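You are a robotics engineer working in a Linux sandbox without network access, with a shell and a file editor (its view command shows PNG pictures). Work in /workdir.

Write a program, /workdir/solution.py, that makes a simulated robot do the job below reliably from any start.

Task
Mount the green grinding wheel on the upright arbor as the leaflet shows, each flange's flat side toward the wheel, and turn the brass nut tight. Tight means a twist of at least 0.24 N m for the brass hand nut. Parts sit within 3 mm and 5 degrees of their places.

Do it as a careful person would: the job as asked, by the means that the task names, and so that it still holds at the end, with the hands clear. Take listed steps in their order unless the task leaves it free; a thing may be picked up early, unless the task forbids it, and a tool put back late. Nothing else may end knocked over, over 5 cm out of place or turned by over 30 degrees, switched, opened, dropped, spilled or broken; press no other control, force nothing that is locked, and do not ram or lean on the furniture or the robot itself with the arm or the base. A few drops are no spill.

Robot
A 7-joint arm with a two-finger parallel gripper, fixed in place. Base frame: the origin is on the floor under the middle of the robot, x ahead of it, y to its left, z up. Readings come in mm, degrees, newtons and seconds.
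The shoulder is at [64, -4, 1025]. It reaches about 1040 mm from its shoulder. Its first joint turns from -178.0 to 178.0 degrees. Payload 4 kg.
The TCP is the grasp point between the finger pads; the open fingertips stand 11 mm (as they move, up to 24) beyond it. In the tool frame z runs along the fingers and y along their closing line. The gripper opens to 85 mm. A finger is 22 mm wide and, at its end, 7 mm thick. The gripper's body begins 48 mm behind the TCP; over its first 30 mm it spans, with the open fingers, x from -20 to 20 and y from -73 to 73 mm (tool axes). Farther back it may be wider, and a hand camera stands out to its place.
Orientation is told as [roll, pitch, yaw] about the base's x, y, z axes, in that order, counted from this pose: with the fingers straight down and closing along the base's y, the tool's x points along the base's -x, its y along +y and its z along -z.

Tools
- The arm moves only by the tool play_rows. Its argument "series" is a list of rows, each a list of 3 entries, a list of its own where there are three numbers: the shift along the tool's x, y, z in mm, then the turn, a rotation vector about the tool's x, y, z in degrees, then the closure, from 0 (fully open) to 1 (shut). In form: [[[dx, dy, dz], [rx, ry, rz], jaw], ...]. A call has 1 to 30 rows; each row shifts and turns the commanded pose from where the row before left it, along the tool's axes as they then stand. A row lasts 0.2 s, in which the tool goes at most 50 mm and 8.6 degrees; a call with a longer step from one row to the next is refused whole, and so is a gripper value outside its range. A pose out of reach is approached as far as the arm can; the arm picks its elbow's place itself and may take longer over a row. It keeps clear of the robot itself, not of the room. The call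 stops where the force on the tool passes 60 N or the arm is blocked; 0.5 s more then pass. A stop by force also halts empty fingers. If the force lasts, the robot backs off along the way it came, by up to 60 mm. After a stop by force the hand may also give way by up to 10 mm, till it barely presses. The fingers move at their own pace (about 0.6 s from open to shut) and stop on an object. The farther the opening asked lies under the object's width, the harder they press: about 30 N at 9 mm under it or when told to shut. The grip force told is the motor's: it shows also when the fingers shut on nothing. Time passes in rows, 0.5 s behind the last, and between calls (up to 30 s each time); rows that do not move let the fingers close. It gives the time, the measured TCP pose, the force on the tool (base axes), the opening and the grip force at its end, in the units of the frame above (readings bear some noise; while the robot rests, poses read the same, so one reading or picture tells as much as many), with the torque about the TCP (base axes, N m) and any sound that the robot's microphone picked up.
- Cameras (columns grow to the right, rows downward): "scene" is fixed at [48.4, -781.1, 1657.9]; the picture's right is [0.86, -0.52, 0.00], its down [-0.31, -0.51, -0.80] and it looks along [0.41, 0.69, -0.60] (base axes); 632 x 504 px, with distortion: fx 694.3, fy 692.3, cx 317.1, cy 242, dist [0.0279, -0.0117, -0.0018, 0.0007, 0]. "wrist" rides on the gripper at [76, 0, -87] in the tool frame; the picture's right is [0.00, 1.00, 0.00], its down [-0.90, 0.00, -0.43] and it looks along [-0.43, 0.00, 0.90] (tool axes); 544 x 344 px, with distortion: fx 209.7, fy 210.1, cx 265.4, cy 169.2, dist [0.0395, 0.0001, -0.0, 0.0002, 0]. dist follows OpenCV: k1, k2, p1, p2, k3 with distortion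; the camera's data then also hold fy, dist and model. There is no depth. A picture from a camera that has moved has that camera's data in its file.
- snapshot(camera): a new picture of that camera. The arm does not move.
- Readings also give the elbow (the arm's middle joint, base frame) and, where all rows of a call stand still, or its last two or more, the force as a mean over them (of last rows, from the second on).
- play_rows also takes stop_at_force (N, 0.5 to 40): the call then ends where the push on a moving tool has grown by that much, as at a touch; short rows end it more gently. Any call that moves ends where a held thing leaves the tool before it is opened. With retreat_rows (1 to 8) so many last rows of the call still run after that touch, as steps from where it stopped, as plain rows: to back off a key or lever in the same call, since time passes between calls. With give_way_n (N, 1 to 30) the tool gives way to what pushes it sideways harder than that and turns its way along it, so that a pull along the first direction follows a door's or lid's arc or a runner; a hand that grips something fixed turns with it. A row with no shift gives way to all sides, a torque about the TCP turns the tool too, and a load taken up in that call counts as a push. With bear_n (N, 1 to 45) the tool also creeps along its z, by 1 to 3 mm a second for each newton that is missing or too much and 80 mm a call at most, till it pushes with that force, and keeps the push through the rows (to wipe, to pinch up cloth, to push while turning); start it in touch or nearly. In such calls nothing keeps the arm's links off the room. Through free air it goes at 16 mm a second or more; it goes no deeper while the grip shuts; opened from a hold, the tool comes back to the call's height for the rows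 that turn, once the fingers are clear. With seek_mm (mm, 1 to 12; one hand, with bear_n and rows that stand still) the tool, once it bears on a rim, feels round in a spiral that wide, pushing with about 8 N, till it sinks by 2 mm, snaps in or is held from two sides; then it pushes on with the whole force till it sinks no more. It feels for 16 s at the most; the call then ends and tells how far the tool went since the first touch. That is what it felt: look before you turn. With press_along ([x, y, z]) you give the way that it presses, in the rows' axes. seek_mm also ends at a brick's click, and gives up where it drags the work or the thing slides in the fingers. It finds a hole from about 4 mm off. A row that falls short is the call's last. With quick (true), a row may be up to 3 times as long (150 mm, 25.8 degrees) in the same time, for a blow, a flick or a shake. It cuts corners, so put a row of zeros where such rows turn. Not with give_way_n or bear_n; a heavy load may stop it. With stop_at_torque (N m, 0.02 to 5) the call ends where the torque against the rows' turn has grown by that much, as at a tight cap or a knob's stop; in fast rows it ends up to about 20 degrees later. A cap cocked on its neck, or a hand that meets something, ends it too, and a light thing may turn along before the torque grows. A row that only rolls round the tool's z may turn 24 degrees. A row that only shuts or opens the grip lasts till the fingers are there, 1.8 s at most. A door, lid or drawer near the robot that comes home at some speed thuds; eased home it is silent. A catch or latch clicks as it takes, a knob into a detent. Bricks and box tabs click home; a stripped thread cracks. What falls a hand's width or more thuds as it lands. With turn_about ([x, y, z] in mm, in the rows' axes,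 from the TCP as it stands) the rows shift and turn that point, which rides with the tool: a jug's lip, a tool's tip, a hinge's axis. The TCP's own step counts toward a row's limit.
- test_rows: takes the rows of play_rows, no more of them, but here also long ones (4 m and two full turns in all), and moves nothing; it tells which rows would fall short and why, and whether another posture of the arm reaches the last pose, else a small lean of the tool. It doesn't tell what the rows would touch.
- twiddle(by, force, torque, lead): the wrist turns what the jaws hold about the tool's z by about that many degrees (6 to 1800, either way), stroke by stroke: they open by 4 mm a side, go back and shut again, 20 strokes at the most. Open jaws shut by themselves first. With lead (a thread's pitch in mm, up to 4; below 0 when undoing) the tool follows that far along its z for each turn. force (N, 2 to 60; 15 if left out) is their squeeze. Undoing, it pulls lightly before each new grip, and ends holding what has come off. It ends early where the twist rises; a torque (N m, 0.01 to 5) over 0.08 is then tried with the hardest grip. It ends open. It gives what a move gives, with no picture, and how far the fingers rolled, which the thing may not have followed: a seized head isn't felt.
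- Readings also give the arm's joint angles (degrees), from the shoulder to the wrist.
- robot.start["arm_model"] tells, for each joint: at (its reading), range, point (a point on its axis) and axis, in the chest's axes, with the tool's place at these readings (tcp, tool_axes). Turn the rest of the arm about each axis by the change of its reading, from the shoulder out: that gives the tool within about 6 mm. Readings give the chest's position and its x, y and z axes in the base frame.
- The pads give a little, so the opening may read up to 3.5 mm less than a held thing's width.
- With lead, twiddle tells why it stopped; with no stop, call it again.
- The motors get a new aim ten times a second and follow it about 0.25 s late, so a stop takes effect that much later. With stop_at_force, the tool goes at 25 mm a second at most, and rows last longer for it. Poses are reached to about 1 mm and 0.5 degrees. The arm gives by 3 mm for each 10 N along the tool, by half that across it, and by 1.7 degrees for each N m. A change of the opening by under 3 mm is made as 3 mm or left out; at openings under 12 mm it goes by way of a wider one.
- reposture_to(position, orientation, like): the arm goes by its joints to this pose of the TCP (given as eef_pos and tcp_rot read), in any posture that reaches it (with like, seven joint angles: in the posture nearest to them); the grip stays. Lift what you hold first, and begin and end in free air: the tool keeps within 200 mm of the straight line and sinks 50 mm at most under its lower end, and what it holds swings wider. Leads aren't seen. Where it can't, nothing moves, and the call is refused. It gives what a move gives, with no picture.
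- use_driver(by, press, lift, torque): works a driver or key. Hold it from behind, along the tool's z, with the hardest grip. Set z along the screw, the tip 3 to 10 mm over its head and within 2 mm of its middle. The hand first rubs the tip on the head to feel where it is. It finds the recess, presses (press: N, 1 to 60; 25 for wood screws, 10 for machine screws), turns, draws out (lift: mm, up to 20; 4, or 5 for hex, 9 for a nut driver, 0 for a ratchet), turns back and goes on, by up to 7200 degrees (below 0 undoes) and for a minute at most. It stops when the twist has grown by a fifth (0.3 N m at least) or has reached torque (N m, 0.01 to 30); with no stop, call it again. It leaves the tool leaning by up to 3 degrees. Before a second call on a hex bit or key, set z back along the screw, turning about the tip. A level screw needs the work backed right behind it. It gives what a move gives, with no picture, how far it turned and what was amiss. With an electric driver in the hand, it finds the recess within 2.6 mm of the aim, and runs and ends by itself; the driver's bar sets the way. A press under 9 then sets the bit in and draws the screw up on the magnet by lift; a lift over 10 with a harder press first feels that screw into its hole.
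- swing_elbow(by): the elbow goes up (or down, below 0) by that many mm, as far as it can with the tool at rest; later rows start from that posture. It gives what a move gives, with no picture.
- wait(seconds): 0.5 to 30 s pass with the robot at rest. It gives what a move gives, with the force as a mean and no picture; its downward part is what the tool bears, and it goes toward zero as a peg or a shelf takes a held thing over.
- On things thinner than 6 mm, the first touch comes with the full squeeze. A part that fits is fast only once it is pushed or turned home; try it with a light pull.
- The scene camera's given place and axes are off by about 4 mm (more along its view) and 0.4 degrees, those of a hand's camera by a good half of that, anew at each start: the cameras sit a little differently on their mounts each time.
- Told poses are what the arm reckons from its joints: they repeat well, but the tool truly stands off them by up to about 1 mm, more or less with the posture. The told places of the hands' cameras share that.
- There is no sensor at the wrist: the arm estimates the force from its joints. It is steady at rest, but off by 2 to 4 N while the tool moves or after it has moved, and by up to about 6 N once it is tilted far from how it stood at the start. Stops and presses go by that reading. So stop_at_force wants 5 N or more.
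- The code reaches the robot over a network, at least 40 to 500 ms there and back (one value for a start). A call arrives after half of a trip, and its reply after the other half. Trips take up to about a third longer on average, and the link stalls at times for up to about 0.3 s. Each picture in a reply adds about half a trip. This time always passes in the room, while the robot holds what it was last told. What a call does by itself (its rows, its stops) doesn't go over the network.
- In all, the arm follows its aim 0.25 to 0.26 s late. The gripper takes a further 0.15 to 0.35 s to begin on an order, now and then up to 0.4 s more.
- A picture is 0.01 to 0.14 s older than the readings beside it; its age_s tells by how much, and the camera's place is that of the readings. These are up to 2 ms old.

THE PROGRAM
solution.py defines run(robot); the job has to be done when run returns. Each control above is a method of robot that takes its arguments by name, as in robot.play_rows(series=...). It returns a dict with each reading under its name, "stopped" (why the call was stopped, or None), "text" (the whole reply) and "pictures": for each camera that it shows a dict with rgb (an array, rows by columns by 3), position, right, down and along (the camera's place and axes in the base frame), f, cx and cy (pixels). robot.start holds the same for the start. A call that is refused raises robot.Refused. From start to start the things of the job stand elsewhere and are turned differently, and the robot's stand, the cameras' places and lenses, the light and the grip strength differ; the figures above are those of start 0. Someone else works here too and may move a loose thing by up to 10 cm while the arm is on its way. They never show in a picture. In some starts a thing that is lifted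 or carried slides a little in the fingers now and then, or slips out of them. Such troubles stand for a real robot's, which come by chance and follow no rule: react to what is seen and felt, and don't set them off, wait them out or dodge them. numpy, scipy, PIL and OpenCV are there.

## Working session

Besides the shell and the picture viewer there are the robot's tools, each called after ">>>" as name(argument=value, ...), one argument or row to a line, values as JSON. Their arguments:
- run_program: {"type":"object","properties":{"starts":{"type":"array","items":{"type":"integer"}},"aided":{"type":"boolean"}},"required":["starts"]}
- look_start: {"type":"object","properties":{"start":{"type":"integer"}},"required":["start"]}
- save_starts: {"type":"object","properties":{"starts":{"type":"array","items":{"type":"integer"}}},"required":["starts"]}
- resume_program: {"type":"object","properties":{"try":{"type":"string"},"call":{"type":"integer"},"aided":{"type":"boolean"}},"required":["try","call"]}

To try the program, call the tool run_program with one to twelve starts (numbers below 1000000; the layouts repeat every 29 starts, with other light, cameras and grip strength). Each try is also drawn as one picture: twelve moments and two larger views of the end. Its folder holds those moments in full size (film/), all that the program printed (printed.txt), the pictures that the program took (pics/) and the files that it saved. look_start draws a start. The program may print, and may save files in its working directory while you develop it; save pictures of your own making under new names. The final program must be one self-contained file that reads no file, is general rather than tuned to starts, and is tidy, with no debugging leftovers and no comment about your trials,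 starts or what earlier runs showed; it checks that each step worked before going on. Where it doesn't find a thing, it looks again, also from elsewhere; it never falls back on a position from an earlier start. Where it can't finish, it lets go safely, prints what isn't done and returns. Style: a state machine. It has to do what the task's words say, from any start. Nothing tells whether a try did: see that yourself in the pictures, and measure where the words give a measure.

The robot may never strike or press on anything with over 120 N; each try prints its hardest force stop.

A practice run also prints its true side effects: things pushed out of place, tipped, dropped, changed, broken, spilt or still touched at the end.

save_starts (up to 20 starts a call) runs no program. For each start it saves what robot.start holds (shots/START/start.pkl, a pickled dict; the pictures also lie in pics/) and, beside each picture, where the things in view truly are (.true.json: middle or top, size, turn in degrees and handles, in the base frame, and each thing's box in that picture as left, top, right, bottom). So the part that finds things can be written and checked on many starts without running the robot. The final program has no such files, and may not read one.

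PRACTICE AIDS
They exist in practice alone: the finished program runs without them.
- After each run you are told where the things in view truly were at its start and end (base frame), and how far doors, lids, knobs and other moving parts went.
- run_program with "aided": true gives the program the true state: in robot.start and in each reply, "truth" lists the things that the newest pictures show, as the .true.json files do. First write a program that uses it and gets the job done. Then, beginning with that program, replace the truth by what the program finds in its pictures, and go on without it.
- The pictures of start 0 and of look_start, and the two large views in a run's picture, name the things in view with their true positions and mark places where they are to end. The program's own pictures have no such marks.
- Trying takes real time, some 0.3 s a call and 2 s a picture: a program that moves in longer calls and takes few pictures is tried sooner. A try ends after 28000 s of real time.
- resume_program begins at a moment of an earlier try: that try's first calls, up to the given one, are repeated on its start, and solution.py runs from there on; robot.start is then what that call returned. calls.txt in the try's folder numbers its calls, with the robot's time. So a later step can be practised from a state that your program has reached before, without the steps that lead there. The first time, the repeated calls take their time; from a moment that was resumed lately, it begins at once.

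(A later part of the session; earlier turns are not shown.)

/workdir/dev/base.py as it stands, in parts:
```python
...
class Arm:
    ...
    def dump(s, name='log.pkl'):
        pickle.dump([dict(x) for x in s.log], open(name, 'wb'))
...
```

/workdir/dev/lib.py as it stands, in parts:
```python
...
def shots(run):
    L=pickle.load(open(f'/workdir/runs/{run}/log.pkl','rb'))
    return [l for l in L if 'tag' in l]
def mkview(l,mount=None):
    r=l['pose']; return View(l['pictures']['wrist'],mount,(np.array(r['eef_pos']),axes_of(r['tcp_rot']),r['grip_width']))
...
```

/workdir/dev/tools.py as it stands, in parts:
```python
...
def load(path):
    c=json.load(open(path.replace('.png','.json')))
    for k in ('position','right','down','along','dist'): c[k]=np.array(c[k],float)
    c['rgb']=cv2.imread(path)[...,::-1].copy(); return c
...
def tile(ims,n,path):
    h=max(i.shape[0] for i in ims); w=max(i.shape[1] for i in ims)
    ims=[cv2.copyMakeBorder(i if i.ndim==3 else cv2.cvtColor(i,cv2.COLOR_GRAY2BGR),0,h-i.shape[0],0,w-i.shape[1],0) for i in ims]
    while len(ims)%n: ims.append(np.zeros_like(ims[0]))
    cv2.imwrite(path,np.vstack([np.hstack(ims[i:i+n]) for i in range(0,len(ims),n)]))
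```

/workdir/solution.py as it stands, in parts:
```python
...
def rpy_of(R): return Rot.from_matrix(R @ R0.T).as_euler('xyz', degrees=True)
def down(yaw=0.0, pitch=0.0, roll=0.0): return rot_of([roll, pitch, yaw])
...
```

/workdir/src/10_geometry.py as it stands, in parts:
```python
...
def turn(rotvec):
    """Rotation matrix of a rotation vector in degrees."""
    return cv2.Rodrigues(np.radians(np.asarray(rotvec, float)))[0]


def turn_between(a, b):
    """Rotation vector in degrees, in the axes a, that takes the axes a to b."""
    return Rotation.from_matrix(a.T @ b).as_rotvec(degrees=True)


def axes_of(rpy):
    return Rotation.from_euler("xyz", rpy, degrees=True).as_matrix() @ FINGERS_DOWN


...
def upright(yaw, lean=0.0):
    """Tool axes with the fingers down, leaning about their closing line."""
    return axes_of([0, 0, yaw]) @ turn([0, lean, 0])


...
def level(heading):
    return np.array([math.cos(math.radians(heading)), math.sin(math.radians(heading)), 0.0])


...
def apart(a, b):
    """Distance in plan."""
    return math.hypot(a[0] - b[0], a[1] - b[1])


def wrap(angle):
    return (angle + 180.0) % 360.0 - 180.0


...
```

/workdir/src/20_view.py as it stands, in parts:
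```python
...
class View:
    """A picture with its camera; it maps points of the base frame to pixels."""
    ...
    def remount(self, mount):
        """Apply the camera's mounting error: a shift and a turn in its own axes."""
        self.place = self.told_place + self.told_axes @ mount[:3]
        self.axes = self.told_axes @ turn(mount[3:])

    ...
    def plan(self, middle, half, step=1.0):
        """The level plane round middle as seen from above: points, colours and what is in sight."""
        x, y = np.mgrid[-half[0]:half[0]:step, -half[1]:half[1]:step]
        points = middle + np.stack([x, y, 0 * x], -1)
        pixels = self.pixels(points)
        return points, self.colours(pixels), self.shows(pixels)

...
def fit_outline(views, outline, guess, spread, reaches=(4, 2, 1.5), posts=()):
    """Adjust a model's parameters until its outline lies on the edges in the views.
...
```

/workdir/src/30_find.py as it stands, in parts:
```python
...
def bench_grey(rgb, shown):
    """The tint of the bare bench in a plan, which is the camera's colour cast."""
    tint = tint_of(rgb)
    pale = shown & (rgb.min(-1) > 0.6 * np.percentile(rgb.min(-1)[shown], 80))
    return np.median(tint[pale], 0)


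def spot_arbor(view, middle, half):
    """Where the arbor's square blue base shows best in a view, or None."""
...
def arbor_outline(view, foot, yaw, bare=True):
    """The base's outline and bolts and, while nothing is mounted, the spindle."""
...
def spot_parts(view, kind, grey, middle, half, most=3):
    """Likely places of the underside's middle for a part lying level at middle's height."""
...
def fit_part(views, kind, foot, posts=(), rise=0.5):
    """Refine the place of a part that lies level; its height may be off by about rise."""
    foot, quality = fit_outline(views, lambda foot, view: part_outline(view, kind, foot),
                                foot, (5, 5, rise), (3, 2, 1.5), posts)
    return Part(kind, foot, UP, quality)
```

```bash
cd /workdir/dev; cat > t_cal.py <<'E'
from lib import *
def calib(V,A):
    def ol(p,v):
        v.remount(p[:6]); return arbor_outline(v,p[6:9],p[9])
    p,sh=fit_outline(V,ol,[0]*6+[*A,0],[3,3,3,.4,.4,.4,10,10,10,3],(8,5,3,2,1.5,1.5))
    for v in V: v.remount(p[:6])
    return p,sh
C={}
for s in (0,3,5,6,8,27):
    SS=shots(f'008_start{s}')
    V=[mkview(l) for l in SS if l['tag'].startswith('cal')]
    st=pickle.load(open(f'/workdir/shots/{s}/start.pkl','rb'))
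    A0=spot_arbor(View(st['pictures']['scene']),np.array([650,100,740.]),(300,450))
    AA=np.array([spot_arbor(v,A0,(120,120)) for v in V if spot_arbor(v,A0,(120,120)) is not None])
    A=np.median(AA,0)
    p,sh=calib(V,A); C[s]=p
    print(s,A0,A,p,round(sh,2)); print((AA-p[6:9])[:,:2].T)
pickle.dump(C,open('cal.pkl','wb'))
E
python3 t_cal.py
cat > t_spot.py <<'E'
from lib import *
C=pickle.load(open('cal.pkl','rb'))
NAME={'lower flange':'wheel flange','upper flange':'wheel flange','blotter':'paper blotter','bush':'reducing bush','wheel':'green grinding wheel','nut':'brass hand nut'}
def truths(SS,kind,A):
    T={}
    for l in SS:
        for t in l.get('truth',[]):
            if t['name']==NAME[kind.name] and t['centre'][1]>A[1]-400:
                if 'flange' in kind.name and (t['tilt']>90)!=(kind.name=='lower flange'): continue
                T[tuple(t['centre'])]=t
    return [np.array(k) for k in T]
if __name__=='__main__':
  for s in (0,3,5,6,8,27):
    SS=shots(f'008_start{s}'); p=C[s]; A=p[6:9]
    v=mkview(SS[0],p[:6])
    mid=A+[-60,35,0]; half=(190,340)
    _,rgb,sh=v.plan(mid,half,3.); grey=bench_grey(rgb,sh)
    for kind in KINDS:
        t=time.time()
        c=spot_parts(v,kind,grey,mid+UP*kind.seats[0],half,6)
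        T=truths(SS,kind,A); out=[]
        for q in c:
            f=fit_part([v],kind,q); d=min(T,key=lambda t:apart(t,q))
            out.append(f'{(f.foot-d)[:2]} q{f.quality:.2f}')
        print(s,kind.name,len(T),round(time.time()-t,1),' | '.join(out))
E
python3 t_spot.py
```

```text
0 [718.  24. 740.] [734.  28. 740.] [ -0.    -0.89   0.7    0.01   0.36   0.08 734.18  27.93 739.89  -0.06] 0.82
[[-0.18 -0.18  1.82 -0.18  1.82  1.82 -2.18 -2.18 -2.18 -2.18 -2.18]
 [ 2.07  2.07  2.07  0.07  0.07 -1.93  0.07  0.07  0.07  2.07  0.07]]
3 [638. 170. 740.] [634. 180. 740.] [  0.09  -0.23  -1.58  -0.02   0.14  -0.29 634.71 180.7  740.12  -0.01] 0.86
[[-0.71  1.29 -0.71  1.29  1.29 -0.71 -0.71 -0.71 -0.71 -0.71 -0.71]
 [ 1.3   1.3   1.3  -0.7  -0.7  -2.7  -0.7  -0.7  -0.7   1.3  -0.7 ]]
5 [680.  86. 740.] [688.  80. 740.] [ -0.63   0.07   4.07  -0.01  -0.03   0.1  686.65  80.12 740.39  -0.07] 0.82
[[ 1.35  1.35 -0.65 -2.65 -0.65 -0.65  1.35 -0.65  1.35  1.35  1.35]
 [-0.12 -0.12 -2.12 -0.12 -0.12 -4.12  1.88  1.88  1.88  3.88  1.88]]
6 [576. 132. 740.] [584. 128. 740.] [ -0.56  -0.76   1.95   0.14   0.04   0.31 583.35 128.72 741.13  -0.44] 0.77
[[-1.35  0.65 -1.35  0.65  0.65 -1.35 -1.35  0.65  0.65  0.65 -1.35]
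 [-0.72 -0.72  1.28  1.28  1.28 -2.72 -0.72 -0.72 -0.72  1.28 -0.72]]
8 [676.  82. 740.] [686.  80. 740.] [ -0.83   2.11   3.84   0.07   0.43  -0.07 686.11  78.58 740.56   0.04] 0.84
[[ 1.89  3.89  1.89 -2.11  1.89 -0.11 -0.11 -2.11 -0.11 -0.11 -0.11]
 [ 1.42  1.42 -2.58 -2.58 -2.58 -6.58  3.42  1.42  3.42  5.42  3.42]]
27 [622. 170. 740.] [634. 178. 740.] [ -1.89   1.05  -2.78  -0.04  -0.17  -0.04 632.96 179.45 740.77  -0.07] 0.78
[[ 1.04  1.04 -2.96 -2.96 -2.96 -2.96  1.04  1.04  1.04  3.04  3.04]
 [-3.45 -3.45 -3.45  0.55 -1.45 -3.45 -1.45  0.55  0.55  2.55  0.55]]
0 lower flange 1 0.6 [-0.45 -2.79] q0.81 | [-110.51 -289.9 ] q0.53 | [-206.89 -248.32] q0.23 | [-206.42 -108.98] q0.35 | [-207.17 -263.03] q0.28 | [-227.05  -75.6 ] q0.50
0 upper flange 1 0.6 [110.55 286.73] q0.68 | [ 0.11 -2.35] q0.58 | [-96.76  39.63] q0.20 | [-96.86 179.6 ] q0.34 | [-109.12  116.71] q0.31 | [-98.04  24.73] q0.24
0 blotter 2 0.5 [ 0.01 -2.36] q0.97 | [ 0.03 -2.36] q0.95
0 bush 1 0.5 [-0.01 -2.09] q0.89
0 wheel 3 0.5 [ 0.3  -2.25] q0.84
0 nut 1 0.5 [ 0.58 -2.22] q0.78
3 lower flange 1 0.6 [-0.71  0.52] q0.77 | [-92.63  75.87] q0.78 | [-139.13 -262.66] q0.28 | [-141.24 -370.11] q0.41 | [-138.89 -425.55] q0.40 | [-136.78  -97.4 ] q0.36
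3 upper flange 1 0.6 [ 93.35 -76.27] q0.66 | [ 0.79 -0.42] q0.85 | [ -43.94 -340.87] q0.24 | [ -47.41 -450.13] q0.32 | [ -43.47 -174.49] q0.35 | [ -44.09 -503.56] q0.34
3 blotter 2 0.5 [-0.1  1.4] q0.96 | [-0.2   1.16] q0.92
3 bush 1 0.5 [-0.18  1.06] q0.82
3 wheel 1 0.5 [-0.05  0.53] q0.86
3 nut 1 0.5 [-0.    0.69] q0.81
5 lower flange 1 0.5 [132.67  86.92] q0.79 | [ 1.95 -0.21] q0.64 | [129.7   68.47] q0.35 | [-127.76 -190.5 ] q0.43 | [-109.91  -79.78] q0.44 | [-110.22  -56.1 ] q0.47
5 upper flange 1 0.5 [ 1.88 -0.36] q0.88 | [-130.01  -87.99] q0.54 | [ -1.02 -19.03] q0.25 | [-259.25 -280.18] q0.40 | [-243.38 -168.81] q0.43 | [-242.69 -473.37] q0.33
5 blotter 2 0.5 [1.96 0.19] q0.93 | [2.57 0.56] q0.89
5 bush 1 0.4 [1.86 0.8 ] q0.78
5 wheel 2 0.5 [ 2.03 -0.36] q0.87
5 nut 1 0.5 [1.72 0.55] q0.78
6 lower flange 1 0.5 [-0.9  -1.11] q0.56 | [107.58 -77.58] q0.57 | [-178.42  -97.54] q0.41 | [-178.52 -309.57] q0.32 | [-168.29 -290.7 ] q0.32 | [-181.16 -477.13] q0.26
6 upper flange 1 0.5 [-1.5  -2.39] q0.64 | [-110.33   75.42] q0.45 | [-288.61  -22.32] q0.34 | [-288.46 -234.27] q0.27 | [-279.7  -215.97] q0.31 | [-290.66 -403.48] q0.33
6 blotter 2 0.5 [-0.99  0.21] q0.88 | [-1.79  0.1 ] q0.95
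6 bush 1 0.4 [-1.8   0.21] q0.73
6 wheel 1 0.5 [-3.41 -1.12] q0.68
6 nut 1 0.5 [-3.21  0.06] q0.77
8 lower flange 1 0.5 [-82.87 -69.28] q0.75 | [ 0.42 -2.09] q0.76 | [-74.47 -85.13] q0.35 | [-186.05 -159.38] q0.43 | [-186.   -208.45] q0.38 | [-185.07 -180.02] q0.41
8 upper flange 1 0.5 [ 2.35 -3.04] q0.81 | [86.13 65.25] q0.62 | [ 11.59 -20.13] q0.30 | [-101.9   -95.09] q0.40 | [-102.08 -143.65] q0.43 | [-100.51 -114.28] q0.39
8 blotter 2 0.5 [ 1.97 -1.28] q0.95 | [ 1.26 -1.25] q0.81
8 bush 1 0.4 [ 1.9  -1.53] q0.81
8 wheel 4 0.5 [ 0.7  -0.71] q0.79
8 nut 1 0.4 [ 1.93 -1.42] q0.78
27 lower flange 1 0.5 [ 36.3  106.31] q0.76 | [-1.86 -1.14] q0.49 | [39.58 88.18] q0.30 | [-127.62 -171.65] q0.31 | [ 117.72 -197.82] q0.66
27 upper flange 1 0.5 [-1.01 -3.25] q0.85 | [ -39.73 -111.5 ] q0.40 | [  1.23 -22.17] q0.23 | [-164.79 -284.  ] q0.31 | [  80.8  -309.81] q0.58
27 blotter 2 0.5 [-1.3  -0.85] q0.95 | [-1.06 -0.04] q0.89
27 bush 1 0.5 [-2.04  0.11] q0.68
27 wheel 1 0.5 [-1.86 -0.4 ] q0.79 | [ 6.67 30.19] q0.19
27 nut 1 0.5 [-2.21 -0.92] q0.87
```

```bash
cd /workdir/dev; cat > t_fl.py <<'E'
from t_spot import *
ims=[]
for s in (0,3,5,6,8,27):
    SS=shots(f'008_start{s}'); p=C[s]; A=p[6:9]
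    for kind in (LOWER_FLANGE,UPPER_FLANGE):
        t=truths(SS,kind,A)[0]
        near=[l for l in SS if l['tag'].split()[0] in('high','low') and apart(l['pose']['eef_pos'],t)<5]
        for l in [SS[0]]+near+[near[-1]]*(2-len(near)):
            v=mkview(l,p[:6])
            _,rgb,sh=v.plan(at(t,753),(40,40),0.4)
            im=(np.clip(rgb[...,::-1],0,255)**.7*5.4).clip(0,255).astype(np.uint8).copy()
            q=[fit_part([v],k,at(t,A[2])).quality for k in (LOWER_FLANGE,UPPER_FLANGE)]
            cv2.putText(im,f'{s} L{q[0]:.2f} U{q[1]:.2f}',(2,14),0,.5,(0,255,255))
            ims.append(im)
tile(ims,6,'/workdir/pics/fl.png')
E
python3 t_fl.py
```

```text
Traceback (most recent call last):
  File "/workdir/dev/t_fl.py", line 8, in <module>
    for l in [SS[0]]+near+[near[-1]]*(2-len(near)):
                           ~~~~^^^^
IndexError: list index out of range
```

View /workdir/pics/fl.png

```text
The path /workdir/pics/fl.png does not exist. Please provide a valid path.
```

```bash
cd /workdir/dev; sed -i 's/for l in \[SS\[0\]\]+near+\[near\[-1\]\]\*(2-len(near)):/for l in ([SS[0]]+near+[SS[0]]*2)[:3]:/' t_fl.py; python3 t_fl.py
```

```text
(no output)
```

View /workdir/pics/fl.png

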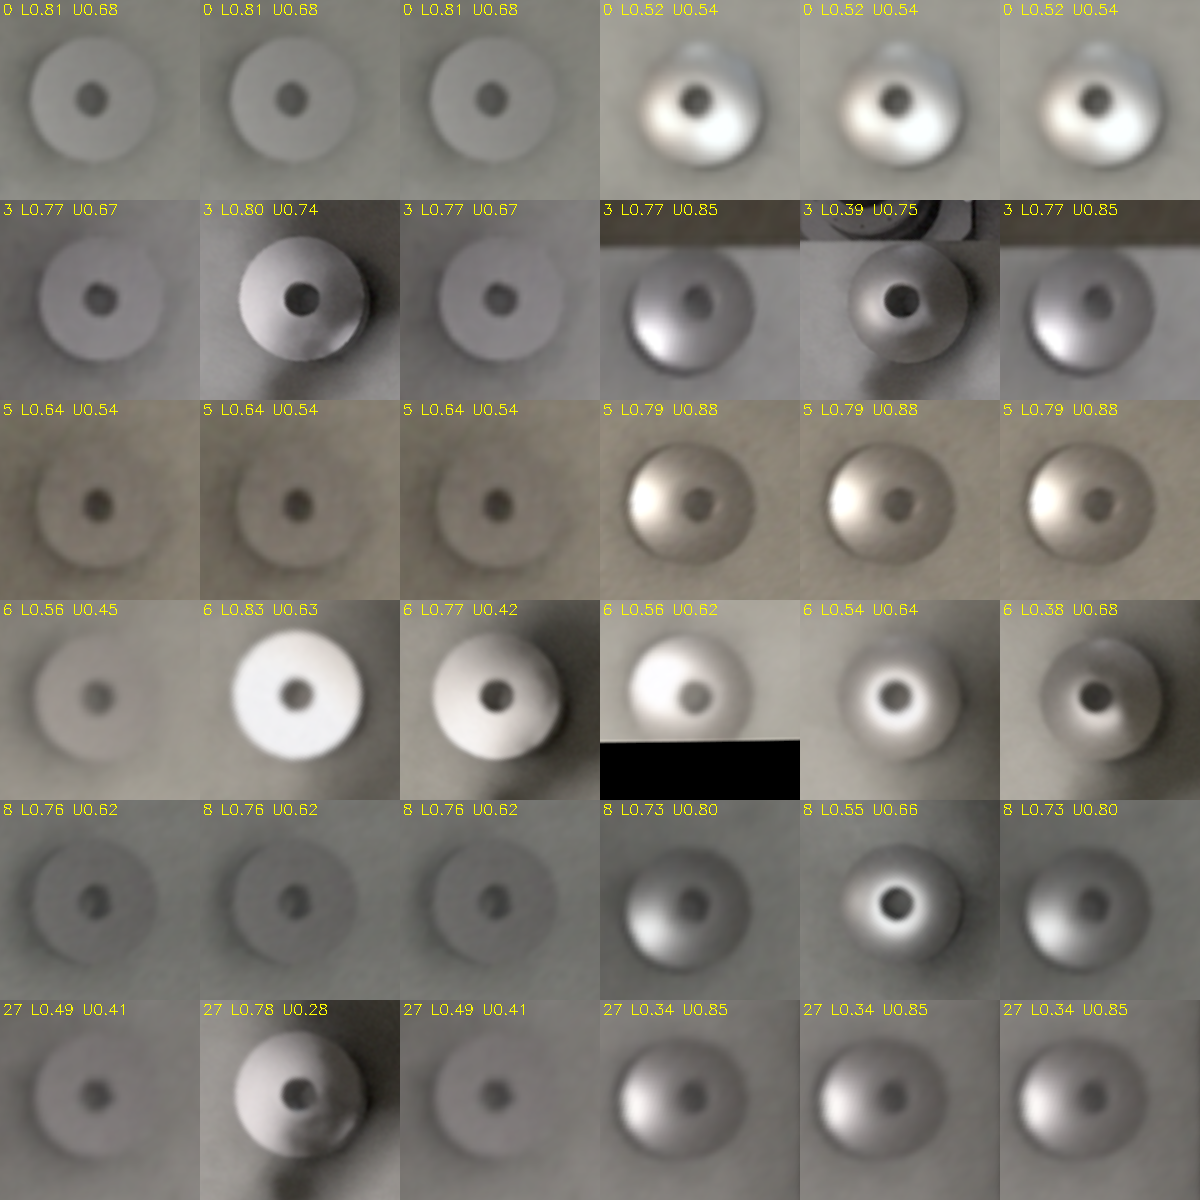

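```bash
cd /workdir/dev; python3 - <<'E'
from lib import *
for s in (3,6):
    for l in shots(f'008_start{s}'):
        r=l['pose']; print(l['tag'][:14].ljust(14),r['eef_pos'],r['tcp_rot'],r['force'],np.round(r['joint angles']))
print(r['text'])
print(r.keys())
E
```

```text
over           [540.3, 202.3, 1042.0] [0.0, 0.1, 179.9] [0.7, 0.8, 0.4] [ 23.  30.  -0.  67.   0.  83. -23.]
cal 180 0 900  [635.2, 179.4, 902.1] [0.0, 0.0, 179.9] [0.3, 0.8, -0.5] [ 17.  47.   0.  62.  -0.  71. -17.]
cal 180 -20 94 [670.0, 179.9, 922.1] [0.0, -13.6, -179.9] [0.5, 1.3, -0.5] [ 15.  71.  -0.   8.  -4. 114. -16.]
cal 120 0 890  [623.4, 179.7, 876.6] [-5.5, 3.3, 119.8] [-0.2, 0.2, -0.4] [ 26.  42.  13.  77.  -8.  56. -72.]
cal 60 0 890   [623.9, 179.9, 876.2] [-5.8, -3.4, 60.1] [0.0, 1.2, -0.6] [  34.   44.   29.   78.  -21.   57. -123.]
cal 90 20 900  [623.4, 216.8, 878.2] [-6.8, 20.1, 87.7] [-1.5, 0.5, 0.2] [  44.   54.   31.   61.   -4.   72. -114.]
cal 90 -20 900 [623.6, 142.8, 878.7] [-6.9, -19.7, 92.4] [0.9, 1.0, -1.3] [  8.  40.   7.  84. -31.  52. -73.]
cal 240 0 890  [624.1, 179.4, 876.0] [5.7, 3.0, -120.1] [-1.6, 0.7, 0.4] [ 10.  44. -15.  76.  16.  56.  30.]
cal 300 0 890  [623.8, 179.3, 875.6] [5.7, -3.2, -60.2] [0.1, 0.2, 0.1] [  3.  46. -30.  76.  28.  59.  82.]
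cal 270 20 900 [623.7, 142.1, 879.6] [7.0, 19.6, -87.5] [0.6, 0.5, -1.6] [-16.  46. -37.  83.   9.  48.  77.]
cal 270 -20 90 [624.1, 216.5, 880.1] [6.9, -19.9, -92.3] [0.5, 0.4, 0.2] [ 26.  52. -12.  60.  30.  77.  46.]
cal 270 0 980  [613.3, 179.4, 966.1] [6.7, 0.1, -89.7] [0.2, 1.3, -0.7] [  7.  38. -22.  70.  18.  68.  60.]
high green gri [620.9, -13.9, 885.2] [5.4, 3.1, -119.8] [0.4, 1.4, -1.1] [-11.  39. -16.  83.  12.  53.  52.]
low green grin [630.1, -15.0, 811.2] [5.6, 3.2, -119.9] [0.1, 0.3, -0.4] [-10.  46. -14.  85.  14.  44.  51.]
high brass han [498.5, 46.0, 872.3] [5.8, 3.2, -119.8] [0.4, 0.2, 0.0] [ -5.  27. -16. 109.  13.  39.  42.]
low brass hand [507.3, 46.0, 797.3] [5.5, 3.2, -119.9] [0.1, 1.3, -0.1] [ -2.  36. -12. 111.  17.  28.  38.]
high reducing  [652.7, 88.3, 889.9] [5.4, 3.1, -119.9] [-0.2, 0.1, -0.9] [  1.  44. -15.  73.  14.  59.  42.]
high paper blo [469.4, 120.4, 868.9] [5.9, 3.3, -119.8] [0.2, -0.2, 0.4] [  7.  26. -15. 112.  14.  38.  29.]
low paper blot [478.0, 120.2, 793.8] [5.5, 3.1, -119.8] [0.1, 1.5, 0.1] [ 10.  36. -11. 114.  19.  26.  26.]
high paper blo [442.3, 206.3, 865.5] [5.7, 3.1, -119.9] [0.2, 0.8, -0.4] [ 20.  28. -14. 110.  16.  39.  15.]
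low paper blot [451.4, 206.2, 791.4] [5.5, 3.1, -119.9] [0.1, 0.4, 0.9] [ 23.  36. -10. 112.  20.  28.  12.]
high wheel fla [514.7, 329.7, 873.3] [5.6, 3.0, -119.9] [0.4, 0.9, 0.5] [ 30.  41. -14.  82.  16.  54.  11.]
low wheel flan [523.3, 330.4, 799.6] [5.6, 3.2, -119.8] [1.1, 2.0, -0.4] [ 31.  47. -12.  84.  18.  45.   9.]
high wheel fla [420.4, 407.9, 862.2] [5.6, 3.2, -119.9] [0.2, 1.3, -0.7] [ 44.  40. -12.  86.  17.  52.  -3.]
low wheel flan [429.2, 408.0, 788.6] [5.6, 3.2, -119.8] [0.5, 0.5, -1.9] [ 44.  47. -10.  88.  19.  43.  -5.]
over           [478.2, 161.9, 1039.2] [0.1, -0.2, 180.0] [-0.5, 0.0, 0.3] [ 21.  20.  -0.  83.   0.  77. -21.]
cal 180 0 900  [581.3, 129.3, 900.5] [0.1, 0.0, -179.9] [0.4, -0.2, 0.4] [ 14.  38.   1.  80.  -0.  62. -13.]
cal 180 -20 94 [632.9, 128.3, 930.5] [0.2, -20.1, -180.0] [-1.4, -1.0, 1.0] [ 11.  64.   0.  24.  -4. 112. -11.]
cal 120 0 890  [581.9, 128.5, 890.1] [-0.3, 0.0, 120.0] [-1.2, -0.8, 0.2] [ 22.  39.  14.  81. -10.  61. -66.]
cal 60 0 890   [581.6, 128.0, 889.5] [-0.2, 0.1, 59.7] [0.8, -0.5, -0.7] [  31.   41.   30.   82.  -21.   63. -118.]
cal 90 20 900  [581.6, 165.6, 893.6] [0.1, 20.1, 90.2] [-0.2, 0.7, 1.0] [  42.   48.   30.   70.   -3.   74. -108.]
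cal 90 -20 900 [581.8, 92.5, 893.5] [-0.1, -20.2, 90.3] [-0.8, -2.0, -1.1] [  5.  38.  12.  86. -31.  62. -70.]
cal 240 0 890  [582.2, 128.1, 889.8] [0.0, 0.3, -119.8] [-0.1, 0.3, 0.8] [  4.  40. -16.  80.  11.  61.  38.]
cal 300 0 890  [581.8, 128.5, 890.3] [0.3, 0.2, -59.9] [0.0, -0.6, 0.4] [ -4.  43. -31.  80.  23.  63.  89.]
cal 270 20 900 [581.3, 91.5, 893.3] [-0.1, 20.0, -90.3] [-0.1, -0.3, -0.8] [-21.  43. -35.  84.   4.  56.  83.]
cal 270 -20 90 [581.9, 166.0, 893.3] [0.1, -19.8, -90.3] [0.6, 1.2, 0.8] [ 20.  47. -14.  68.  28.  78.  50.]
cal 270 0 980  [581.3, 128.6, 980.1] [0.4, 0.0, -89.8] [-0.2, 1.0, -0.9] [  1.  36. -23.  72.  14.  75.  66.]
high brass han [432.6, -85.3, 898.5] [0.0, 0.3, -120.0] [0.1, -0.2, -0.1] [-25.  22. -15. 111.   7.  48.  66.]
low brass hand [434.3, -85.4, 823.4] [-0.1, 0.1, -120.0] [-1.0, -0.7, 1.5] [-22.  30. -13. 116.  11.  35.  62.]
high green gri [591.3, -60.0, 899.2] [-0.1, 0.0, -119.9] [-0.2, 0.0, 0.3] [-15.  39. -14.  80.  10.  62.  59.]
low green grin [592.1, -61.0, 824.6] [0.0, 0.1, -119.9] [-0.1, -0.2, 1.2] [-14.  44. -13.  85.  11.  52.  58.]
high reducing  [390.4, 65.8, 899.2] [0.3, 0.1, -120.0] [0.6, -0.2, -0.3] [ -4.  17. -18. 119.   7.  45.  41.]
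low reducing b [390.8, 65.6, 824.4] [-0.1, 0.0, -120.0] [0.5, -0.2, 0.6] [ -0.  26. -15. 124.  13.  31.  36.]
high paper blo [414.2, 143.0, 899.5] [0.1, -0.1, -119.9] [1.1, -0.4, 0.3] [  7.  22. -19. 111.  10.  49.  28.]
low paper blot [414.0, 142.7, 824.4] [0.0, 0.0, -120.0] [0.1, -0.3, 1.0] [ 10.  30. -16. 116.  14.  35.  25.]
high paper blo [399.8, 231.4, 899.5] [0.2, -0.1, -120.0] [0.7, -0.9, 1.4] [ 20.  25. -20. 105.  11.  51.  15.]
low paper blot [399.8, 232.0, 824.9] [0.0, 0.0, -119.9] [0.7, -0.1, 1.0] [ 22.  33. -17. 110.  15.  39.  12.]
high wheel fla [620.1, 272.8, 899.9] [-0.1, -0.1, -120.0] [-1.3, -0.8, 0.2] [ 19.  51. -17.  56.  13.  75.  27.]
low wheel flan [620.4, 273.3, 825.6] [0.1, 0.1, -120.0] [-0.3, -0.1, 1.5] [ 19.  55. -16.  62.  14.  65.  26.]
high wheel fla [511.0, 347.8, 900.0] [0.3, 0.0, -120.0] [0.5, -0.4, 1.4] [ 29.  43. -17.  72.  13.  67.  14.]
low wheel flan [511.3, 348.7, 825.6] [0.1, 0.0, -120.0] [0.1, -0.5, 0.9] [ 29.  49. -16.  76.  14.  57.  13.]
time_s: 66.1
eef_pos: [511.3, 348.7, 825.6]
tcp_rot: [0.1, 0.0, -120.0]
force: [0.1, -0.5, 0.9]
ft_torque: [0.11, -0.07, 0.12]
grip_width: 85.2
grip_force: 0.0
joint angles: [29.4, 48.6, -15.5, 76.2, 13.9, 57.1, 12.6]
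elbow: [336.9, 150.0, 1304.2]
joints allow a turn about the tool's z of: [230.0, -190.0]
chest position: [0.0, 0.0, 1024.7]
chest axes: [[1.0, 0.0, 0.0], [0.0, 1.0, 0.0], [0.0, 0.0, 1.0]]
dict_keys(['stopped', 'text', 'time_s', 'eef_pos', 'tcp_rot', 'force', 'ft_torque', 'grip_width', 'grip_force', 'joint angles', 'elbow', "joints allow a turn about the tool's z of", 'chest position', 'chest axes', 'truth', 'pictures'])
```

```bash
cd /workdir; cat > src/40_arm.py <<'E'
# ---------------------------------------------------------------- the arm


def bearing(place):
    """Direction of a place as seen from the arm's first joint."""
    return math.degrees(math.atan2(place[1], place[0] - 60.0))


class Arm:
    """The robot's controls in terms of poses in the base frame."""

    def __init__(self, robot):
        self.robot = robot
        self.mount = np.zeros(6)
        self.jaw = 0.0
        self.read(robot.start)

    def read(self, reply):
        """Take over the readings of a reply; tells whether the call ran to its end."""
        self.reply = reply
        self.place = np.array(reply["eef_pos"], float)
        self.axes = axes_of(reply["tcp_rot"])
        self.width = reply["grip_width"]
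        self.force = np.array(reply["force"], float)
        return not reply["stopped"]

    def look(self):
        picture = self.robot.snapshot(camera="wrist")["pictures"]["wrist"]
        return View(picture, self.mount, (self.place, self.axes, self.width))

    def rows(self, poses, step, swing):
        rows, place, axes = [], self.place, self.axes
        for next_place, next_axes in poses:
            shift, rotvec = next_place - place, turn_between(axes, next_axes)
            count = max(1, math.ceil(max(np.linalg.norm(shift) / step, np.linalg.norm(rotvec) / swing)))
            for k in range(count):
                local = (axes @ turn(rotvec * k / count)).T @ shift / count
                rows.append([local.tolist(), (rotvec / count).tolist(), self.jaw])
            place, axes = next_place, next_axes
        return rows

    def follow(self, poses, step=45.0, swing=8.0, **options):
        """Go through the poses; tells whether nothing stopped the tool."""
        rows = self.rows(poses, step, swing)
        return all(self.read(self.robot.play_rows(series=rows[k:k + 30], **options))
                   for k in range(0, len(rows), 30))

    def shift(self, by, step=30.0, **options):
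        return self.follow([(self.place + by, self.axes)], step, **options)

    def rise(self, height, step=30.0):
        return height - self.place[2] < 3 or self.shift(UP * (height - self.place[2]), step)

    def is_at(self, place, axes, within, angle):
        return (np.linalg.norm(self.place - place) < within
                and np.linalg.norm(turn_between(self.axes, axes)) < angle)

    def settle(self, place, axes, within=0.4):
        """Work off the small error that friction in the joints leaves."""
        for _ in range(6):
            if self.is_at(place, axes, within, 0.3):
                break
            self.follow([(place, axes)], 10.0, 2.0)

    def glide(self, place, yaw, lean=0.0, step=45.0):
        """Go to an upright pose, turning the way that stays within the wrist's range."""
        def in_range(angle, where):
            return bearing(where) + (angle - bearing(where)) % 360.0

        first = in_range(math.degrees(math.atan2(-self.axes[0, 1], self.axes[1, 1])), self.place)
        last = in_range(yaw, place)
        count = int(abs(last - first) // 120) + 1
        poses = [(self.place + (place - self.place) * k / count,
                  upright(first + (last - first) * k / count, lean * k / count))
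                 for k in range(1, count + 1)]
        return self.follow(poses, step) and self.is_at(*poses[-1], 6.0, 2.0)

    def reposture(self, place, axes, like):
        try:
            return self.read(self.robot.reposture_to(
                position=place.tolist(), orientation=rpy_of(axes).tolist(), like=list(like)))
        except self.robot.Refused:
            return False

    def stand_upright(self, place, yaw):
        """Take the elbow-up posture with the fingers down."""
        heading = bearing(place)
        return self.reposture(place, upright(yaw), [heading, 20, 0, 90, 0, 70, wrap(yaw - heading - 180)])

    def set_opening(self, width):
        self.jaw = float(np.clip(1 - width / 85.0, 0, 1))

    def grip(self, width):
        self.set_opening(width)
        self.read(self.robot.play_rows(series=[[[0, 0, 0], [0, 0, 0], self.jaw]] * 2))
E
cat > dev/e6.py <<'E'
def run(robot):
    import pickle
    arm=Arm(robot); LOG=[]
    def snap(tag):
        r=robot.snapshot(camera='wrist'); LOG.append(dict(r,tag=tag,pose=dict(arm.reply)))
        return View(r['pictures']['wrist'],arm.mount,(arm.place,arm.axes,arm.width))
    A=spot_arbor(View(robot.start['pictures']['scene']),np.array([650,100,740.]),(300,450))
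    arm.rise(1130)
    p=A+[-90,-140,300]
    arm.stand_upright(level(bearing(p))*460+UP*1130,90)
    arm.glide(p,90); snap('over')
    for yaw,lean in ((90,-20),(90,20),(180,0),(270,-20),(270,20)):
        R=upright(yaw,lean); ok=arm.glide(A+UP*50-R[:,2]*115,yaw,lean); snap(f'cal {yaw} {lean} {ok}')
    ok=arm.glide(A+[-90,170,300],270); snap(f'over {ok}')
    pickle.dump(LOG,open('log.pkl','wb'))
E
cat src/[0-4]*.py dev/e6.py > solution.py
```

```text
(no output)
```

>>> run_program(
  starts=[0,1,2,4,7,9,10,24],
  aided=true,
)

```text
start 0: the program ran to its end; ended at 23 s after 16 calls; force stops 0; side effects: none; picture: runs/009_start0/film.png
truly, at the start (base frame, mm): wheel flange middle [691.0, 213.0, 746.0], turned -96.0 degrees; paper blotter middle [585.0, 100.0, 758.0], turned -90.0 degrees; reducing bush middle [724.0, 149.0, 749.0], turned 167.0 degrees; green grinding wheel middle [669.0, -155.0, 780.0], turned -85.0 degrees; paper blotter middle [585.0, 10.0, 758.0], turned -90.0 degrees; wheel flange middle [580.0, -75.0, 747.0], turned -1.0 degrees; brass hand nut middle [565.0, 172.0, 748.0], turned -93.0 degrees; blotter rest middle [585.0, 55.0, 751.0], turned -90.0 degrees; round wooden prop middle [669.0, -155.0, 755.0], turned -85.0 degrees
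truly, at the end (base frame, mm): wheel flange middle [691.0, 213.0, 746.0], turned -96.0 degrees; paper blotter middle [585.0, 100.0, 758.0], turned -90.0 degrees; reducing bush middle [724.0, 149.0, 749.0], turned 167.0 degrees; green grinding wheel middle [669.0, -155.0, 780.0], turned -85.0 degrees; paper blotter middle [585.0, 10.0, 758.0], turned -90.0 degrees; wheel flange middle [580.0, -75.0, 747.0], turned -1.0 degrees; brass hand nut middle [565.0, 172.0, 748.0], turned -93.0 degrees; blotter rest middle [585.0, 55.0, 751.0], turned -90.0 degrees; arbor leaflet middle [1001.0, 100.0, 873.0], turned -103.0 degrees

start 1: the program ran to its end; ended at 31 s after 16 calls; force stops 0; side effects: none; picture: runs/009_start1/film.png
truly, at the start (base frame, mm): wheel flange middle [450.0, 301.0, 746.0], turned -99.0 degrees; paper blotter middle [428.0, 147.0, 758.0], turned -84.0 degrees; reducing bush middle [583.0, -44.0, 749.0], turned -159.0 degrees; green grinding wheel middle [501.0, -83.0, 780.0], turned -99.0 degrees; paper blotter middle [437.0, 57.0, 758.0], turned -84.0 degrees; wheel flange middle [552.0, 330.0, 747.0], turned -177.0 degrees; brass hand nut middle [502.0, 149.0, 748.0], turned 152.0 degrees; blotter rest middle [432.0, 102.0, 751.0], turned -84.0 degrees; round wooden prop middle [501.0, -83.0, 755.0], turned -99.0 degrees; arbor leaflet middle [777.0, 120.0, 873.0], turned -81.0 degrees; orange scrap tray middle [520.0, -275.0, 755.0], turned 0.0 degrees
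truly, at the end (base frame, mm): wheel flange middle [450.0, 301.0, 746.0], turned -99.0 degrees; paper blotter middle [428.0, 147.0, 758.0], turned -84.0 degrees; reducing bush middle [583.0, -44.0, 749.0], turned -159.0 degrees; green grinding wheel middle [501.0, -83.0, 780.0], turned -99.0 degrees; paper blotter middle [437.0, 57.0, 758.0], turned -84.0 degrees; wheel flange middle [552.0, 330.0, 747.0], turned -177.0 degrees; brass hand nut middle [502.0, 149.0, 748.0], turned 152.0 degrees; blotter rest middle [432.0, 102.0, 751.0], turned -84.0 degrees; arbor leaflet middle [777.0, 120.0, 873.0], turned -81.0 degrees; round wooden prop middle [501.0, -83.0, 755.0], turned -99.0 degrees

start 2: the program ran to its end; ended at 30 s after 16 calls; force stops 0; side effects: none; picture: runs/009_start2/film.png
truly, at the start (base frame, mm): wheel flange middle [473.0, 294.0, 746.0], turned -92.0 degrees; paper blotter middle [447.0, 97.0, 758.0], turned -112.0 degrees; reducing bush middle [610.0, 181.0, 749.0], turned -165.0 degrees; green grinding wheel middle [546.0, -141.0, 780.0], turned -87.0 degrees; paper blotter middle [414.0, 13.0, 758.0], turned -112.0 degrees; wheel flange middle [485.0, 225.0, 747.0], turned -90.0 degrees; brass hand nut middle [666.0, 269.0, 748.0], turned -36.0 degrees; blotter rest middle [430.0, 55.0, 751.0], turned -112.0 degrees; round wooden prop middle [546.0, -141.0, 755.0], turned -87.0 degrees; arbor leaflet middle [824.0, 25.0, 873.0], turned -96.0 degrees; orange scrap tray middle [520.0, -275.0, 755.0], turned 0.0 degrees
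truly, at the end (base frame, mm): wheel flange middle [473.0, 294.0, 746.0], turned -92.0 degrees; paper blotter middle [447.0, 97.0, 758.0], turned -112.0 degrees; reducing bush middle [610.0, 181.0, 749.0], turned -165.0 degrees; green grinding wheel middle [546.0, -141.0, 780.0], turned -87.0 degrees; paper blotter middle [414.0, 13.0, 758.0], turned -112.0 degrees; wheel flange middle [485.0, 225.0, 747.0], turned -90.0 degrees; brass hand nut middle [666.0, 269.0, 748.0], turned -36.0 degrees; blotter rest middle [430.0, 55.0, 751.0], turned -112.0 degrees; arbor leaflet middle [824.0, 25.0, 873.0], turned -96.0 degrees

start 4: the program ran to its end; ended at 36 s after 16 calls; force stops 0; side effects: none; picture: runs/009_start4/film.png
truly, at the start (base frame, mm): wheel flange middle [646.0, 402.0, 746.0], turned -112.0 degrees; paper blotter middle [521.0, 313.0, 758.0], turned -76.0 degrees; reducing bush middle [586.0, 123.0, 749.0], turned 58.0 degrees; green grinding wheel middle [540.0, 22.0, 780.0], turned -110.0 degrees; paper blotter middle [543.0, 226.0, 758.0], turned -76.0 degrees; wheel flange middle [644.0, 314.0, 747.0], turned -43.0 degrees; brass hand nut middle [662.0, 64.0, 748.0], turned -131.0 degrees; round wooden prop middle [540.0, 22.0, 755.0], turned -110.0 degrees; orange scrap tray middle [620.0, -175.0, 755.0], turned 0.0 degrees; blotter rest middle [532.0, 269.0, 751.0], turned -76.0 degrees
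truly, at the end (base frame, mm): wheel flange middle [646.0, 402.0, 746.0], turned -112.0 degrees; paper blotter middle [521.0, 313.0, 758.0], turned -76.0 degrees; reducing bush middle [586.0, 123.0, 749.0], turned 58.0 degrees; green grinding wheel middle [540.0, 22.0, 780.0], turned -110.0 degrees; paper blotter middle [543.0, 226.0, 758.0], turned -76.0 degrees; wheel flange middle [644.0, 314.0, 747.0], turned -43.0 degrees; brass hand nut middle [662.0, 64.0, 748.0], turned -131.0 degrees; blotter rest middle [532.0, 269.0, 751.0], turned -76.0 degrees; arbor leaflet middle [939.0, 182.0, 873.0], turned -73.0 degrees; round wooden prop middle [540.0, 22.0, 755.0], turned -110.0 degrees

start 7: the program ran to its end; ended at 30 s after 16 calls; force stops 0; side effects: none; picture: runs/009_start7/film.png
truly, at the start (base frame, mm): wheel flange middle [623.0, 295.0, 746.0], turned -83.0 degrees; paper blotter middle [557.0, 191.0, 758.0], turned -122.0 degrees; reducing bush middle [503.0, 36.0, 749.0], turned 8.0 degrees; green grinding wheel middle [620.0, -133.0, 780.0], turned -64.0 degrees; paper blotter middle [509.0, 115.0, 758.0], turned -122.0 degrees; wheel flange middle [603.0, -36.0, 747.0], turned -168.0 degrees; brass hand nut middle [522.0, 297.0, 748.0], turned 42.0 degrees; blotter rest middle [533.0, 153.0, 751.0], turned -122.0 degrees
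truly, at the end (base frame, mm): wheel flange middle [623.0, 295.0, 746.0], turned -83.0 degrees; paper blotter middle [557.0, 191.0, 758.0], turned -122.0 degrees; reducing bush middle [503.0, 36.0, 749.0], turned 8.0 degrees; green grinding wheel middle [620.0, -133.0, 780.0], turned -64.0 degrees; paper blotter middle [509.0, 115.0, 758.0], turned -122.0 degrees; wheel flange middle [603.0, -36.0, 747.0], turned -168.0 degrees; brass hand nut middle [522.0, 297.0, 748.0], turned 42.0 degrees; blotter rest middle [533.0, 153.0, 751.0], turned -122.0 degrees; arbor leaflet middle [896.0, 127.0, 873.0], turned -104.0 degrees

start 9: the program ran to its end; ended at 22 s after 16 calls; force stops 0; side effects: none; picture: runs/009_start9/film.png
truly, at the start (base frame, mm): wheel flange middle [635.0, 428.0, 746.0], turned -107.0 degrees; paper blotter middle [457.0, 331.0, 758.0], turned -82.0 degrees; reducing bush middle [668.0, 10.0, 749.0], turned 137.0 degrees; green grinding wheel middle [613.0, 110.0, 780.0], turned -103.0 degrees; paper blotter middle [469.0, 242.0, 758.0], turned -82.0 degrees; wheel flange middle [462.0, 478.0, 747.0], turned 102.0 degrees; brass hand nut middle [492.0, 119.0, 748.0], turned -40.0 degrees; orange scrap tray middle [570.0, -125.0, 755.0], turned 0.0 degrees; clamp plate middle [475.0, -275.0, 744.0], turned -90.0 degrees; round wooden prop middle [613.0, 110.0, 755.0], turned -103.0 degrees
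truly, at the end (base frame, mm): wheel flange middle [635.0, 428.0, 746.0], turned -107.0 degrees; paper blotter middle [457.0, 331.0, 758.0], turned -82.0 degrees; reducing bush middle [668.0, 10.0, 749.0], turned 137.0 degrees; green grinding wheel middle [613.0, 110.0, 780.0], turned -103.0 degrees; paper blotter middle [469.0, 242.0, 758.0], turned -82.0 degrees; wheel flange middle [462.0, 478.0, 747.0], turned 102.0 degrees; brass hand nut middle [492.0, 119.0, 748.0], turned -40.0 degrees; blotter rest middle [463.0, 286.0, 751.0], turned -82.0 degrees; arbor leaflet middle [885.0, 312.0, 873.0], turned -83.0 degrees; round wooden prop middle [613.0, 110.0, 755.0], turned -103.0 degrees

start 10: the program ran to its end; ended at 21 s after 16 calls; force stops 0; side effects: none; picture: runs/009_start10/film.png
truly, at the start (base frame, mm): wheel flange middle [484.0, 186.0, 746.0], turned -85.0 degrees; paper blotter middle [468.0, 63.0, 758.0], turned -75.0 degrees; reducing bush middle [586.0, -187.0, 749.0], turned 15.0 degrees; green grinding wheel middle [452.0, -148.0, 780.0], turned -119.0 degrees; paper blotter middle [492.0, -24.0, 758.0], turned -75.0 degrees; wheel flange middle [597.0, 165.0, 747.0], turned -145.0 degrees; brass hand nut middle [574.0, -70.0, 748.0], turned -98.0 degrees; round wooden prop middle [452.0, -148.0, 755.0], turned -119.0 degrees; blotter rest middle [480.0, 19.0, 751.0], turned -75.0 degrees; orange scrap tray middle [520.0, -325.0, 755.0], turned 0.0 degrees
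truly, at the end (base frame, mm): wheel flange middle [484.0, 186.0, 746.0], turned -85.0 degrees; paper blotter middle [468.0, 63.0, 758.0], turned -75.0 degrees; reducing bush middle [586.0, -187.0, 749.0], turned 15.0 degrees; green grinding wheel middle [452.0, -148.0, 780.0], turned -119.0 degrees; paper blotter middle [492.0, -24.0, 758.0], turned -75.0 degrees; wheel flange middle [597.0, 165.0, 747.0], turned -145.0 degrees; brass hand nut middle [574.0, -70.0, 748.0], turned -98.0 degrees; blotter rest middle [480.0, 19.0, 751.0], turned -75.0 degrees; arbor leaflet middle [829.0, 116.0, 873.0], turned -95.0 degrees; round wooden prop middle [452.0, -148.0, 755.0], turned -119.0 degrees

start 24: the program ran to its end; ended at 21 s after 16 calls; force stops 0; side effects: none; picture: runs/009_start24/film.png
truly, at the start (base frame, mm): wheel flange middle [535.0, 342.0, 746.0], turned -124.0 degrees; paper blotter middle [491.0, 196.0, 758.0], turned -96.0 degrees; reducing bush middle [678.0, 87.0, 749.0], turned -24.0 degrees; green grinding wheel middle [445.0, -74.0, 780.0], turned -97.0 degrees; paper blotter middle [480.0, 107.0, 758.0], turned -96.0 degrees; wheel flange middle [434.0, 334.0, 747.0], turned -169.0 degrees; brass hand nut middle [680.0, -64.0, 748.0], turned -44.0 degrees; round wooden prop middle [445.0, -74.0, 755.0], turned -97.0 degrees; orange scrap tray middle [520.0, -275.0, 755.0], turned 0.0 degrees; blotter rest middle [486.0, 151.0, 751.0], turned -96.0 degrees
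truly, at the end (base frame, mm): wheel flange middle [535.0, 342.0, 746.0], turned -124.0 degrees; paper blotter middle [491.0, 196.0, 758.0], turned -96.0 degrees; reducing bush middle [678.0, 87.0, 749.0], turned -24.0 degrees; green grinding wheel middle [445.0, -74.0, 780.0], turned -97.0 degrees; paper blotter middle [480.0, 107.0, 758.0], turned -96.0 degrees; wheel flange middle [434.0, 334.0, 747.0], turned -169.0 degrees; brass hand nut middle [680.0, -64.0, 748.0], turned -44.0 degrees; blotter rest middle [486.0, 151.0, 751.0], turned -96.0 degrees; arbor leaflet middle [818.0, 182.0, 873.0], turned -90.0 degrees; round wooden prop middle [445.0, -74.0, 755.0], turned -97.0 degrees
```

```bash
cd /workdir/dev; cat > t_sv.py <<'E'
from lib import *
import re
NAME={'lower flange':'wheel flange','upper flange':'wheel flange','blotter':'paper blotter','bush':'reducing bush','wheel':'green grinding wheel','nut':'brass hand nut'}
def truths(SS,kind,A):
    T={}
    for l in SS:
        for t in l.get('truth',[]):
            if t['name']==NAME[kind.name] and t['centre'][1]>A[1]-400:
                if 'flange' in kind.name and (t['tilt']>90)!=(kind.name=='lower flange'): continue
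                T[tuple(t['centre'])]=t
    return [np.array(k) for k in T]
def calib(V,A):
    def ol(p,v):
        v.remount(p[:6]); return arbor_outline(v,p[6:9],p[9])
    p,sh=fit_outline(V,ol,[0]*6+[*A,0],[3,3,3,.4,.4,.4,10,10,10,3],(8,5,3,2,1.5,1.5))
    for v in V: v.remount(p[:6])
    return p,sh
if __name__=='__main__':
  C={}
  for s in (0,1,2,4,7,9,10,24):
    SS=shots(f'009_start{s}'); V=[mkview(l) for l in SS]
    st=pickle.load(open(f'/workdir/shots/{s}/start.pkl','rb'))
    A0=spot_arbor(View(st['pictures']['scene']),np.array([650,100,740.]),(300,450))
    AA=[a for a in (spot_arbor(v,A0,(120,120)) for v in V) if a is not None]
    p,sh=calib(V,np.median(AA,0)); A=p[6:9]; C[s]=p
    print(s,[l['tag'] for l in SS if 'False' in l['tag']],p,round(sh,2))
    mid=A+[-60,35,0]; half=(190,340)
    _,rgb,shn=V[0].plan(mid,half,3.); grey=bench_grey(rgb,shn)
    posts=[(A,18,A[2],A[2]+50),(A,6,A[2],A[2]+117)]
    t=time.time()
    for kind in KINDS:
        seeds=[]
        for v in (V[0],V[-1]):
            for q in spot_parts(v,kind,grey,mid+UP*kind.seats[0],half,4):
                if all(apart(q,o)>8 for o in seeds): seeds.append(q)
        T=truths(SS,kind,A); out=[]
        F=sorted((fit_part(V,kind,q,posts,2) for q in seeds),key=lambda f:-f.quality)
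        for f in F[:4]:
            d=min(T,key=lambda t:apart(t,f.foot))
            out.append(f'{np.round(f.foot-at(d,A[2]+kind.seats[0]),1)} q{f.quality:.2f}' if apart(d,f.foot)<8 else f'X q{f.quality:.2f}')
        print('   ',kind.name,' | '.join(out))
  pickle.dump(C,open('cal9.pkl','wb'))
E
python3 t_sv.py
```

```text
0 [] [ -0.03  -1.42   0.56  -0.22   0.38   0.02 734.03  27.68 740.32   0.05] 0.81
    lower flange [-1.4 -2.6 -1.2] q0.69 | X q0.47 | X q0.25 | X q0.23
    upper flange [-0.1 -1.7 -0.2] q0.75 | X q0.51 | X q0.25 | X q0.24
    blotter [-0.3 -2.3 -0.1] q0.86 | [-0.3 -2.7 -0.2] q0.82
    bush [-0.8 -2.4 -1.5] q0.78 | X q0.32 | X q0.25
    wheel [-0.3 -1.4 -0.3] q0.74 | X q0.24
    nut [-0.9 -2.3 -2.2] q0.72
1 [] [ -0.02   0.31  -1.98  -0.07   0.1    0.23 586.91  78.39 741.35  -0.27] 0.83
    lower flange [ 2.8 -1.  -1.3] q0.72 | X q0.67 | X q0.50 | X q0.32
    upper flange [ 2.7 -0.5 -1.5] q0.74 | X q0.59 | X q0.44 | X q0.34
    blotter [ 1.4 -0.4 -0.6] q0.85 | [ 2.  -0.8 -0.6] q0.77
    bush [ 1.1 -1.  -0.8] q0.82 | X q0.32 | X q0.25
    wheel [ 1.3 -0.6 -1.1] q0.77 | X q0.27
    nut [ 2.5 -0.8 -1. ] q0.74
2 [] [ -1.18   3.6    0.03  -0.11   0.21  -0.18 583.43  80.35 740.8    0.04] 0.82
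    lower flange X q0.67 | [-1.1 -0.5 -0.8] q0.67 | X q0.26 | X q0.25
    upper flange [-1.4 -0.  -1. ] q0.75 | X q0.52 | X q0.26 | X q0.22
    blotter [-1.2  1.   0. ] q0.85 | [-0.8  0.1 -0. ] q0.83
    bush [-1.6  0.4 -1.7] q0.77 | X q0.33 | X q0.30 | X q0.26
    wheel [-1.6  0.8 -0.9] q0.76 | X q0.19
    nut [-2.  -0.4 -1.5] q0.62
4 [] [ -2.11   1.45   0.04  -0.31   0.06   0.26 686.47 180.24 741.13  -0.07] 0.83
    lower flange X q0.69 | [ 1.7  0.9 -1.6] q0.67 | X q0.22 | X q0.21
    upper flange [ 1.4 -0.  -1.4] q0.78 | X q0.56 | X q0.22 | X q0.21
    blotter [ 1.3  0.4 -0.5] q0.84 | [ 2.   1.1 -0.7] q0.83
    bush [ 1.1  1.  -1.7] q0.76 | X q0.25 | X q0.21
    wheel [ 1.3  0.2 -1.4] q0.66 | X q0.18
    nut [ 0.7  0.3 -1.5] q0.80
7 [] [ -0.55  -1.29  -2.28  -0.27   0.07   0.16 685.47  81.16 741.39  -0.06] 0.81
    lower flange [-0.   1.9 -0.8] q0.67 | X q0.41 | X q0.34 | X q0.25
    upper flange [ 0.1  1.6 -1.1] q0.67 | X q0.51 | X q0.36 | X q0.27
    blotter [ 0.8  1.3 -0.5] q0.83 | [ 0.6  1.4 -0.5] q0.83
    bush [-0.4  1.6 -1.9] q0.69 | X q0.31 | X q0.24 | X q0.22
    wheel [ 0.3  1.3 -0.7] q0.77 | X q0.26
    nut [ 0.3  1.3 -0.8] q0.68 | X q0.30
9 [] [  1.02   1.9   -0.53   0.02   0.08  -0.07 635.74 230.3  741.28   0.1 ] 0.78
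    lower flange [ 0.7  0.5 -1.3] q0.64 | X q0.55 | X q0.45 | X q0.41
    upper flange [ 0.6 -0.2 -1.1] q0.72 | X q0.59 | X q0.42 | X q0.40
    blotter [ 1.1 -0.6 -0.4] q0.81 | [ 0.1 -0.6 -0.8] q0.78
    bush [ 1.7  1.5 -1.4] q0.68 | X q0.36 | X q0.30 | X q0.30
    wheel [ 1.4  0.7 -1.2] q0.72 | X q0.29
    nut [ 1.7  0.1 -0.9] q0.78
10 [] [ -1.66  -0.32   3.2   -0.2    0.2    0.13 585.24  31.69 739.24  -0.34] 0.8
    lower flange [ 1.1  2.8 -1.3] q0.69 | X q0.64 | X q0.38 | X q0.21
    upper flange [ 1.5  2.2 -1.3] q0.71 | X q0.60 | X q0.38 | X q0.19
    blotter [-0.1  2.6 -0.5] q0.84 | [ 0.7  2.6 -0.2] q0.72
    bush [-0.6  2.2 -0.8] q0.68 | X q0.24 | X q0.24 | X q0.23
    wheel [-0.5  2.3 -1.5] q0.65 | X q0.20
    nut [-0.4  1.7 -1.4] q0.76
24 [] [  1.06  -2.35   1.28  -0.09  -0.04   0.01 586.09  78.9  740.16   0.02] 0.83
    lower flange [ 1.5 -1.  -1.7] q0.73 | X q0.59 | X q0.36 | X q0.33
    upper flange [ 0.5 -1.3 -2.1] q0.83 | X q0.61 | X q0.37 | X q0.35
    blotter [ 2.  -1.5 -0.3] q0.90 | [ 0.8 -1.1 -0.8] q0.85
    bush [ 1.  -0.9 -0.9] q0.77 | X q0.26 | X q0.26 | X q0.25
    wheel [ 1.6 -0.7 -1. ] q0.76 | X q0.23
    nut [ 0.6 -0.1 -0.2] q0.78
```

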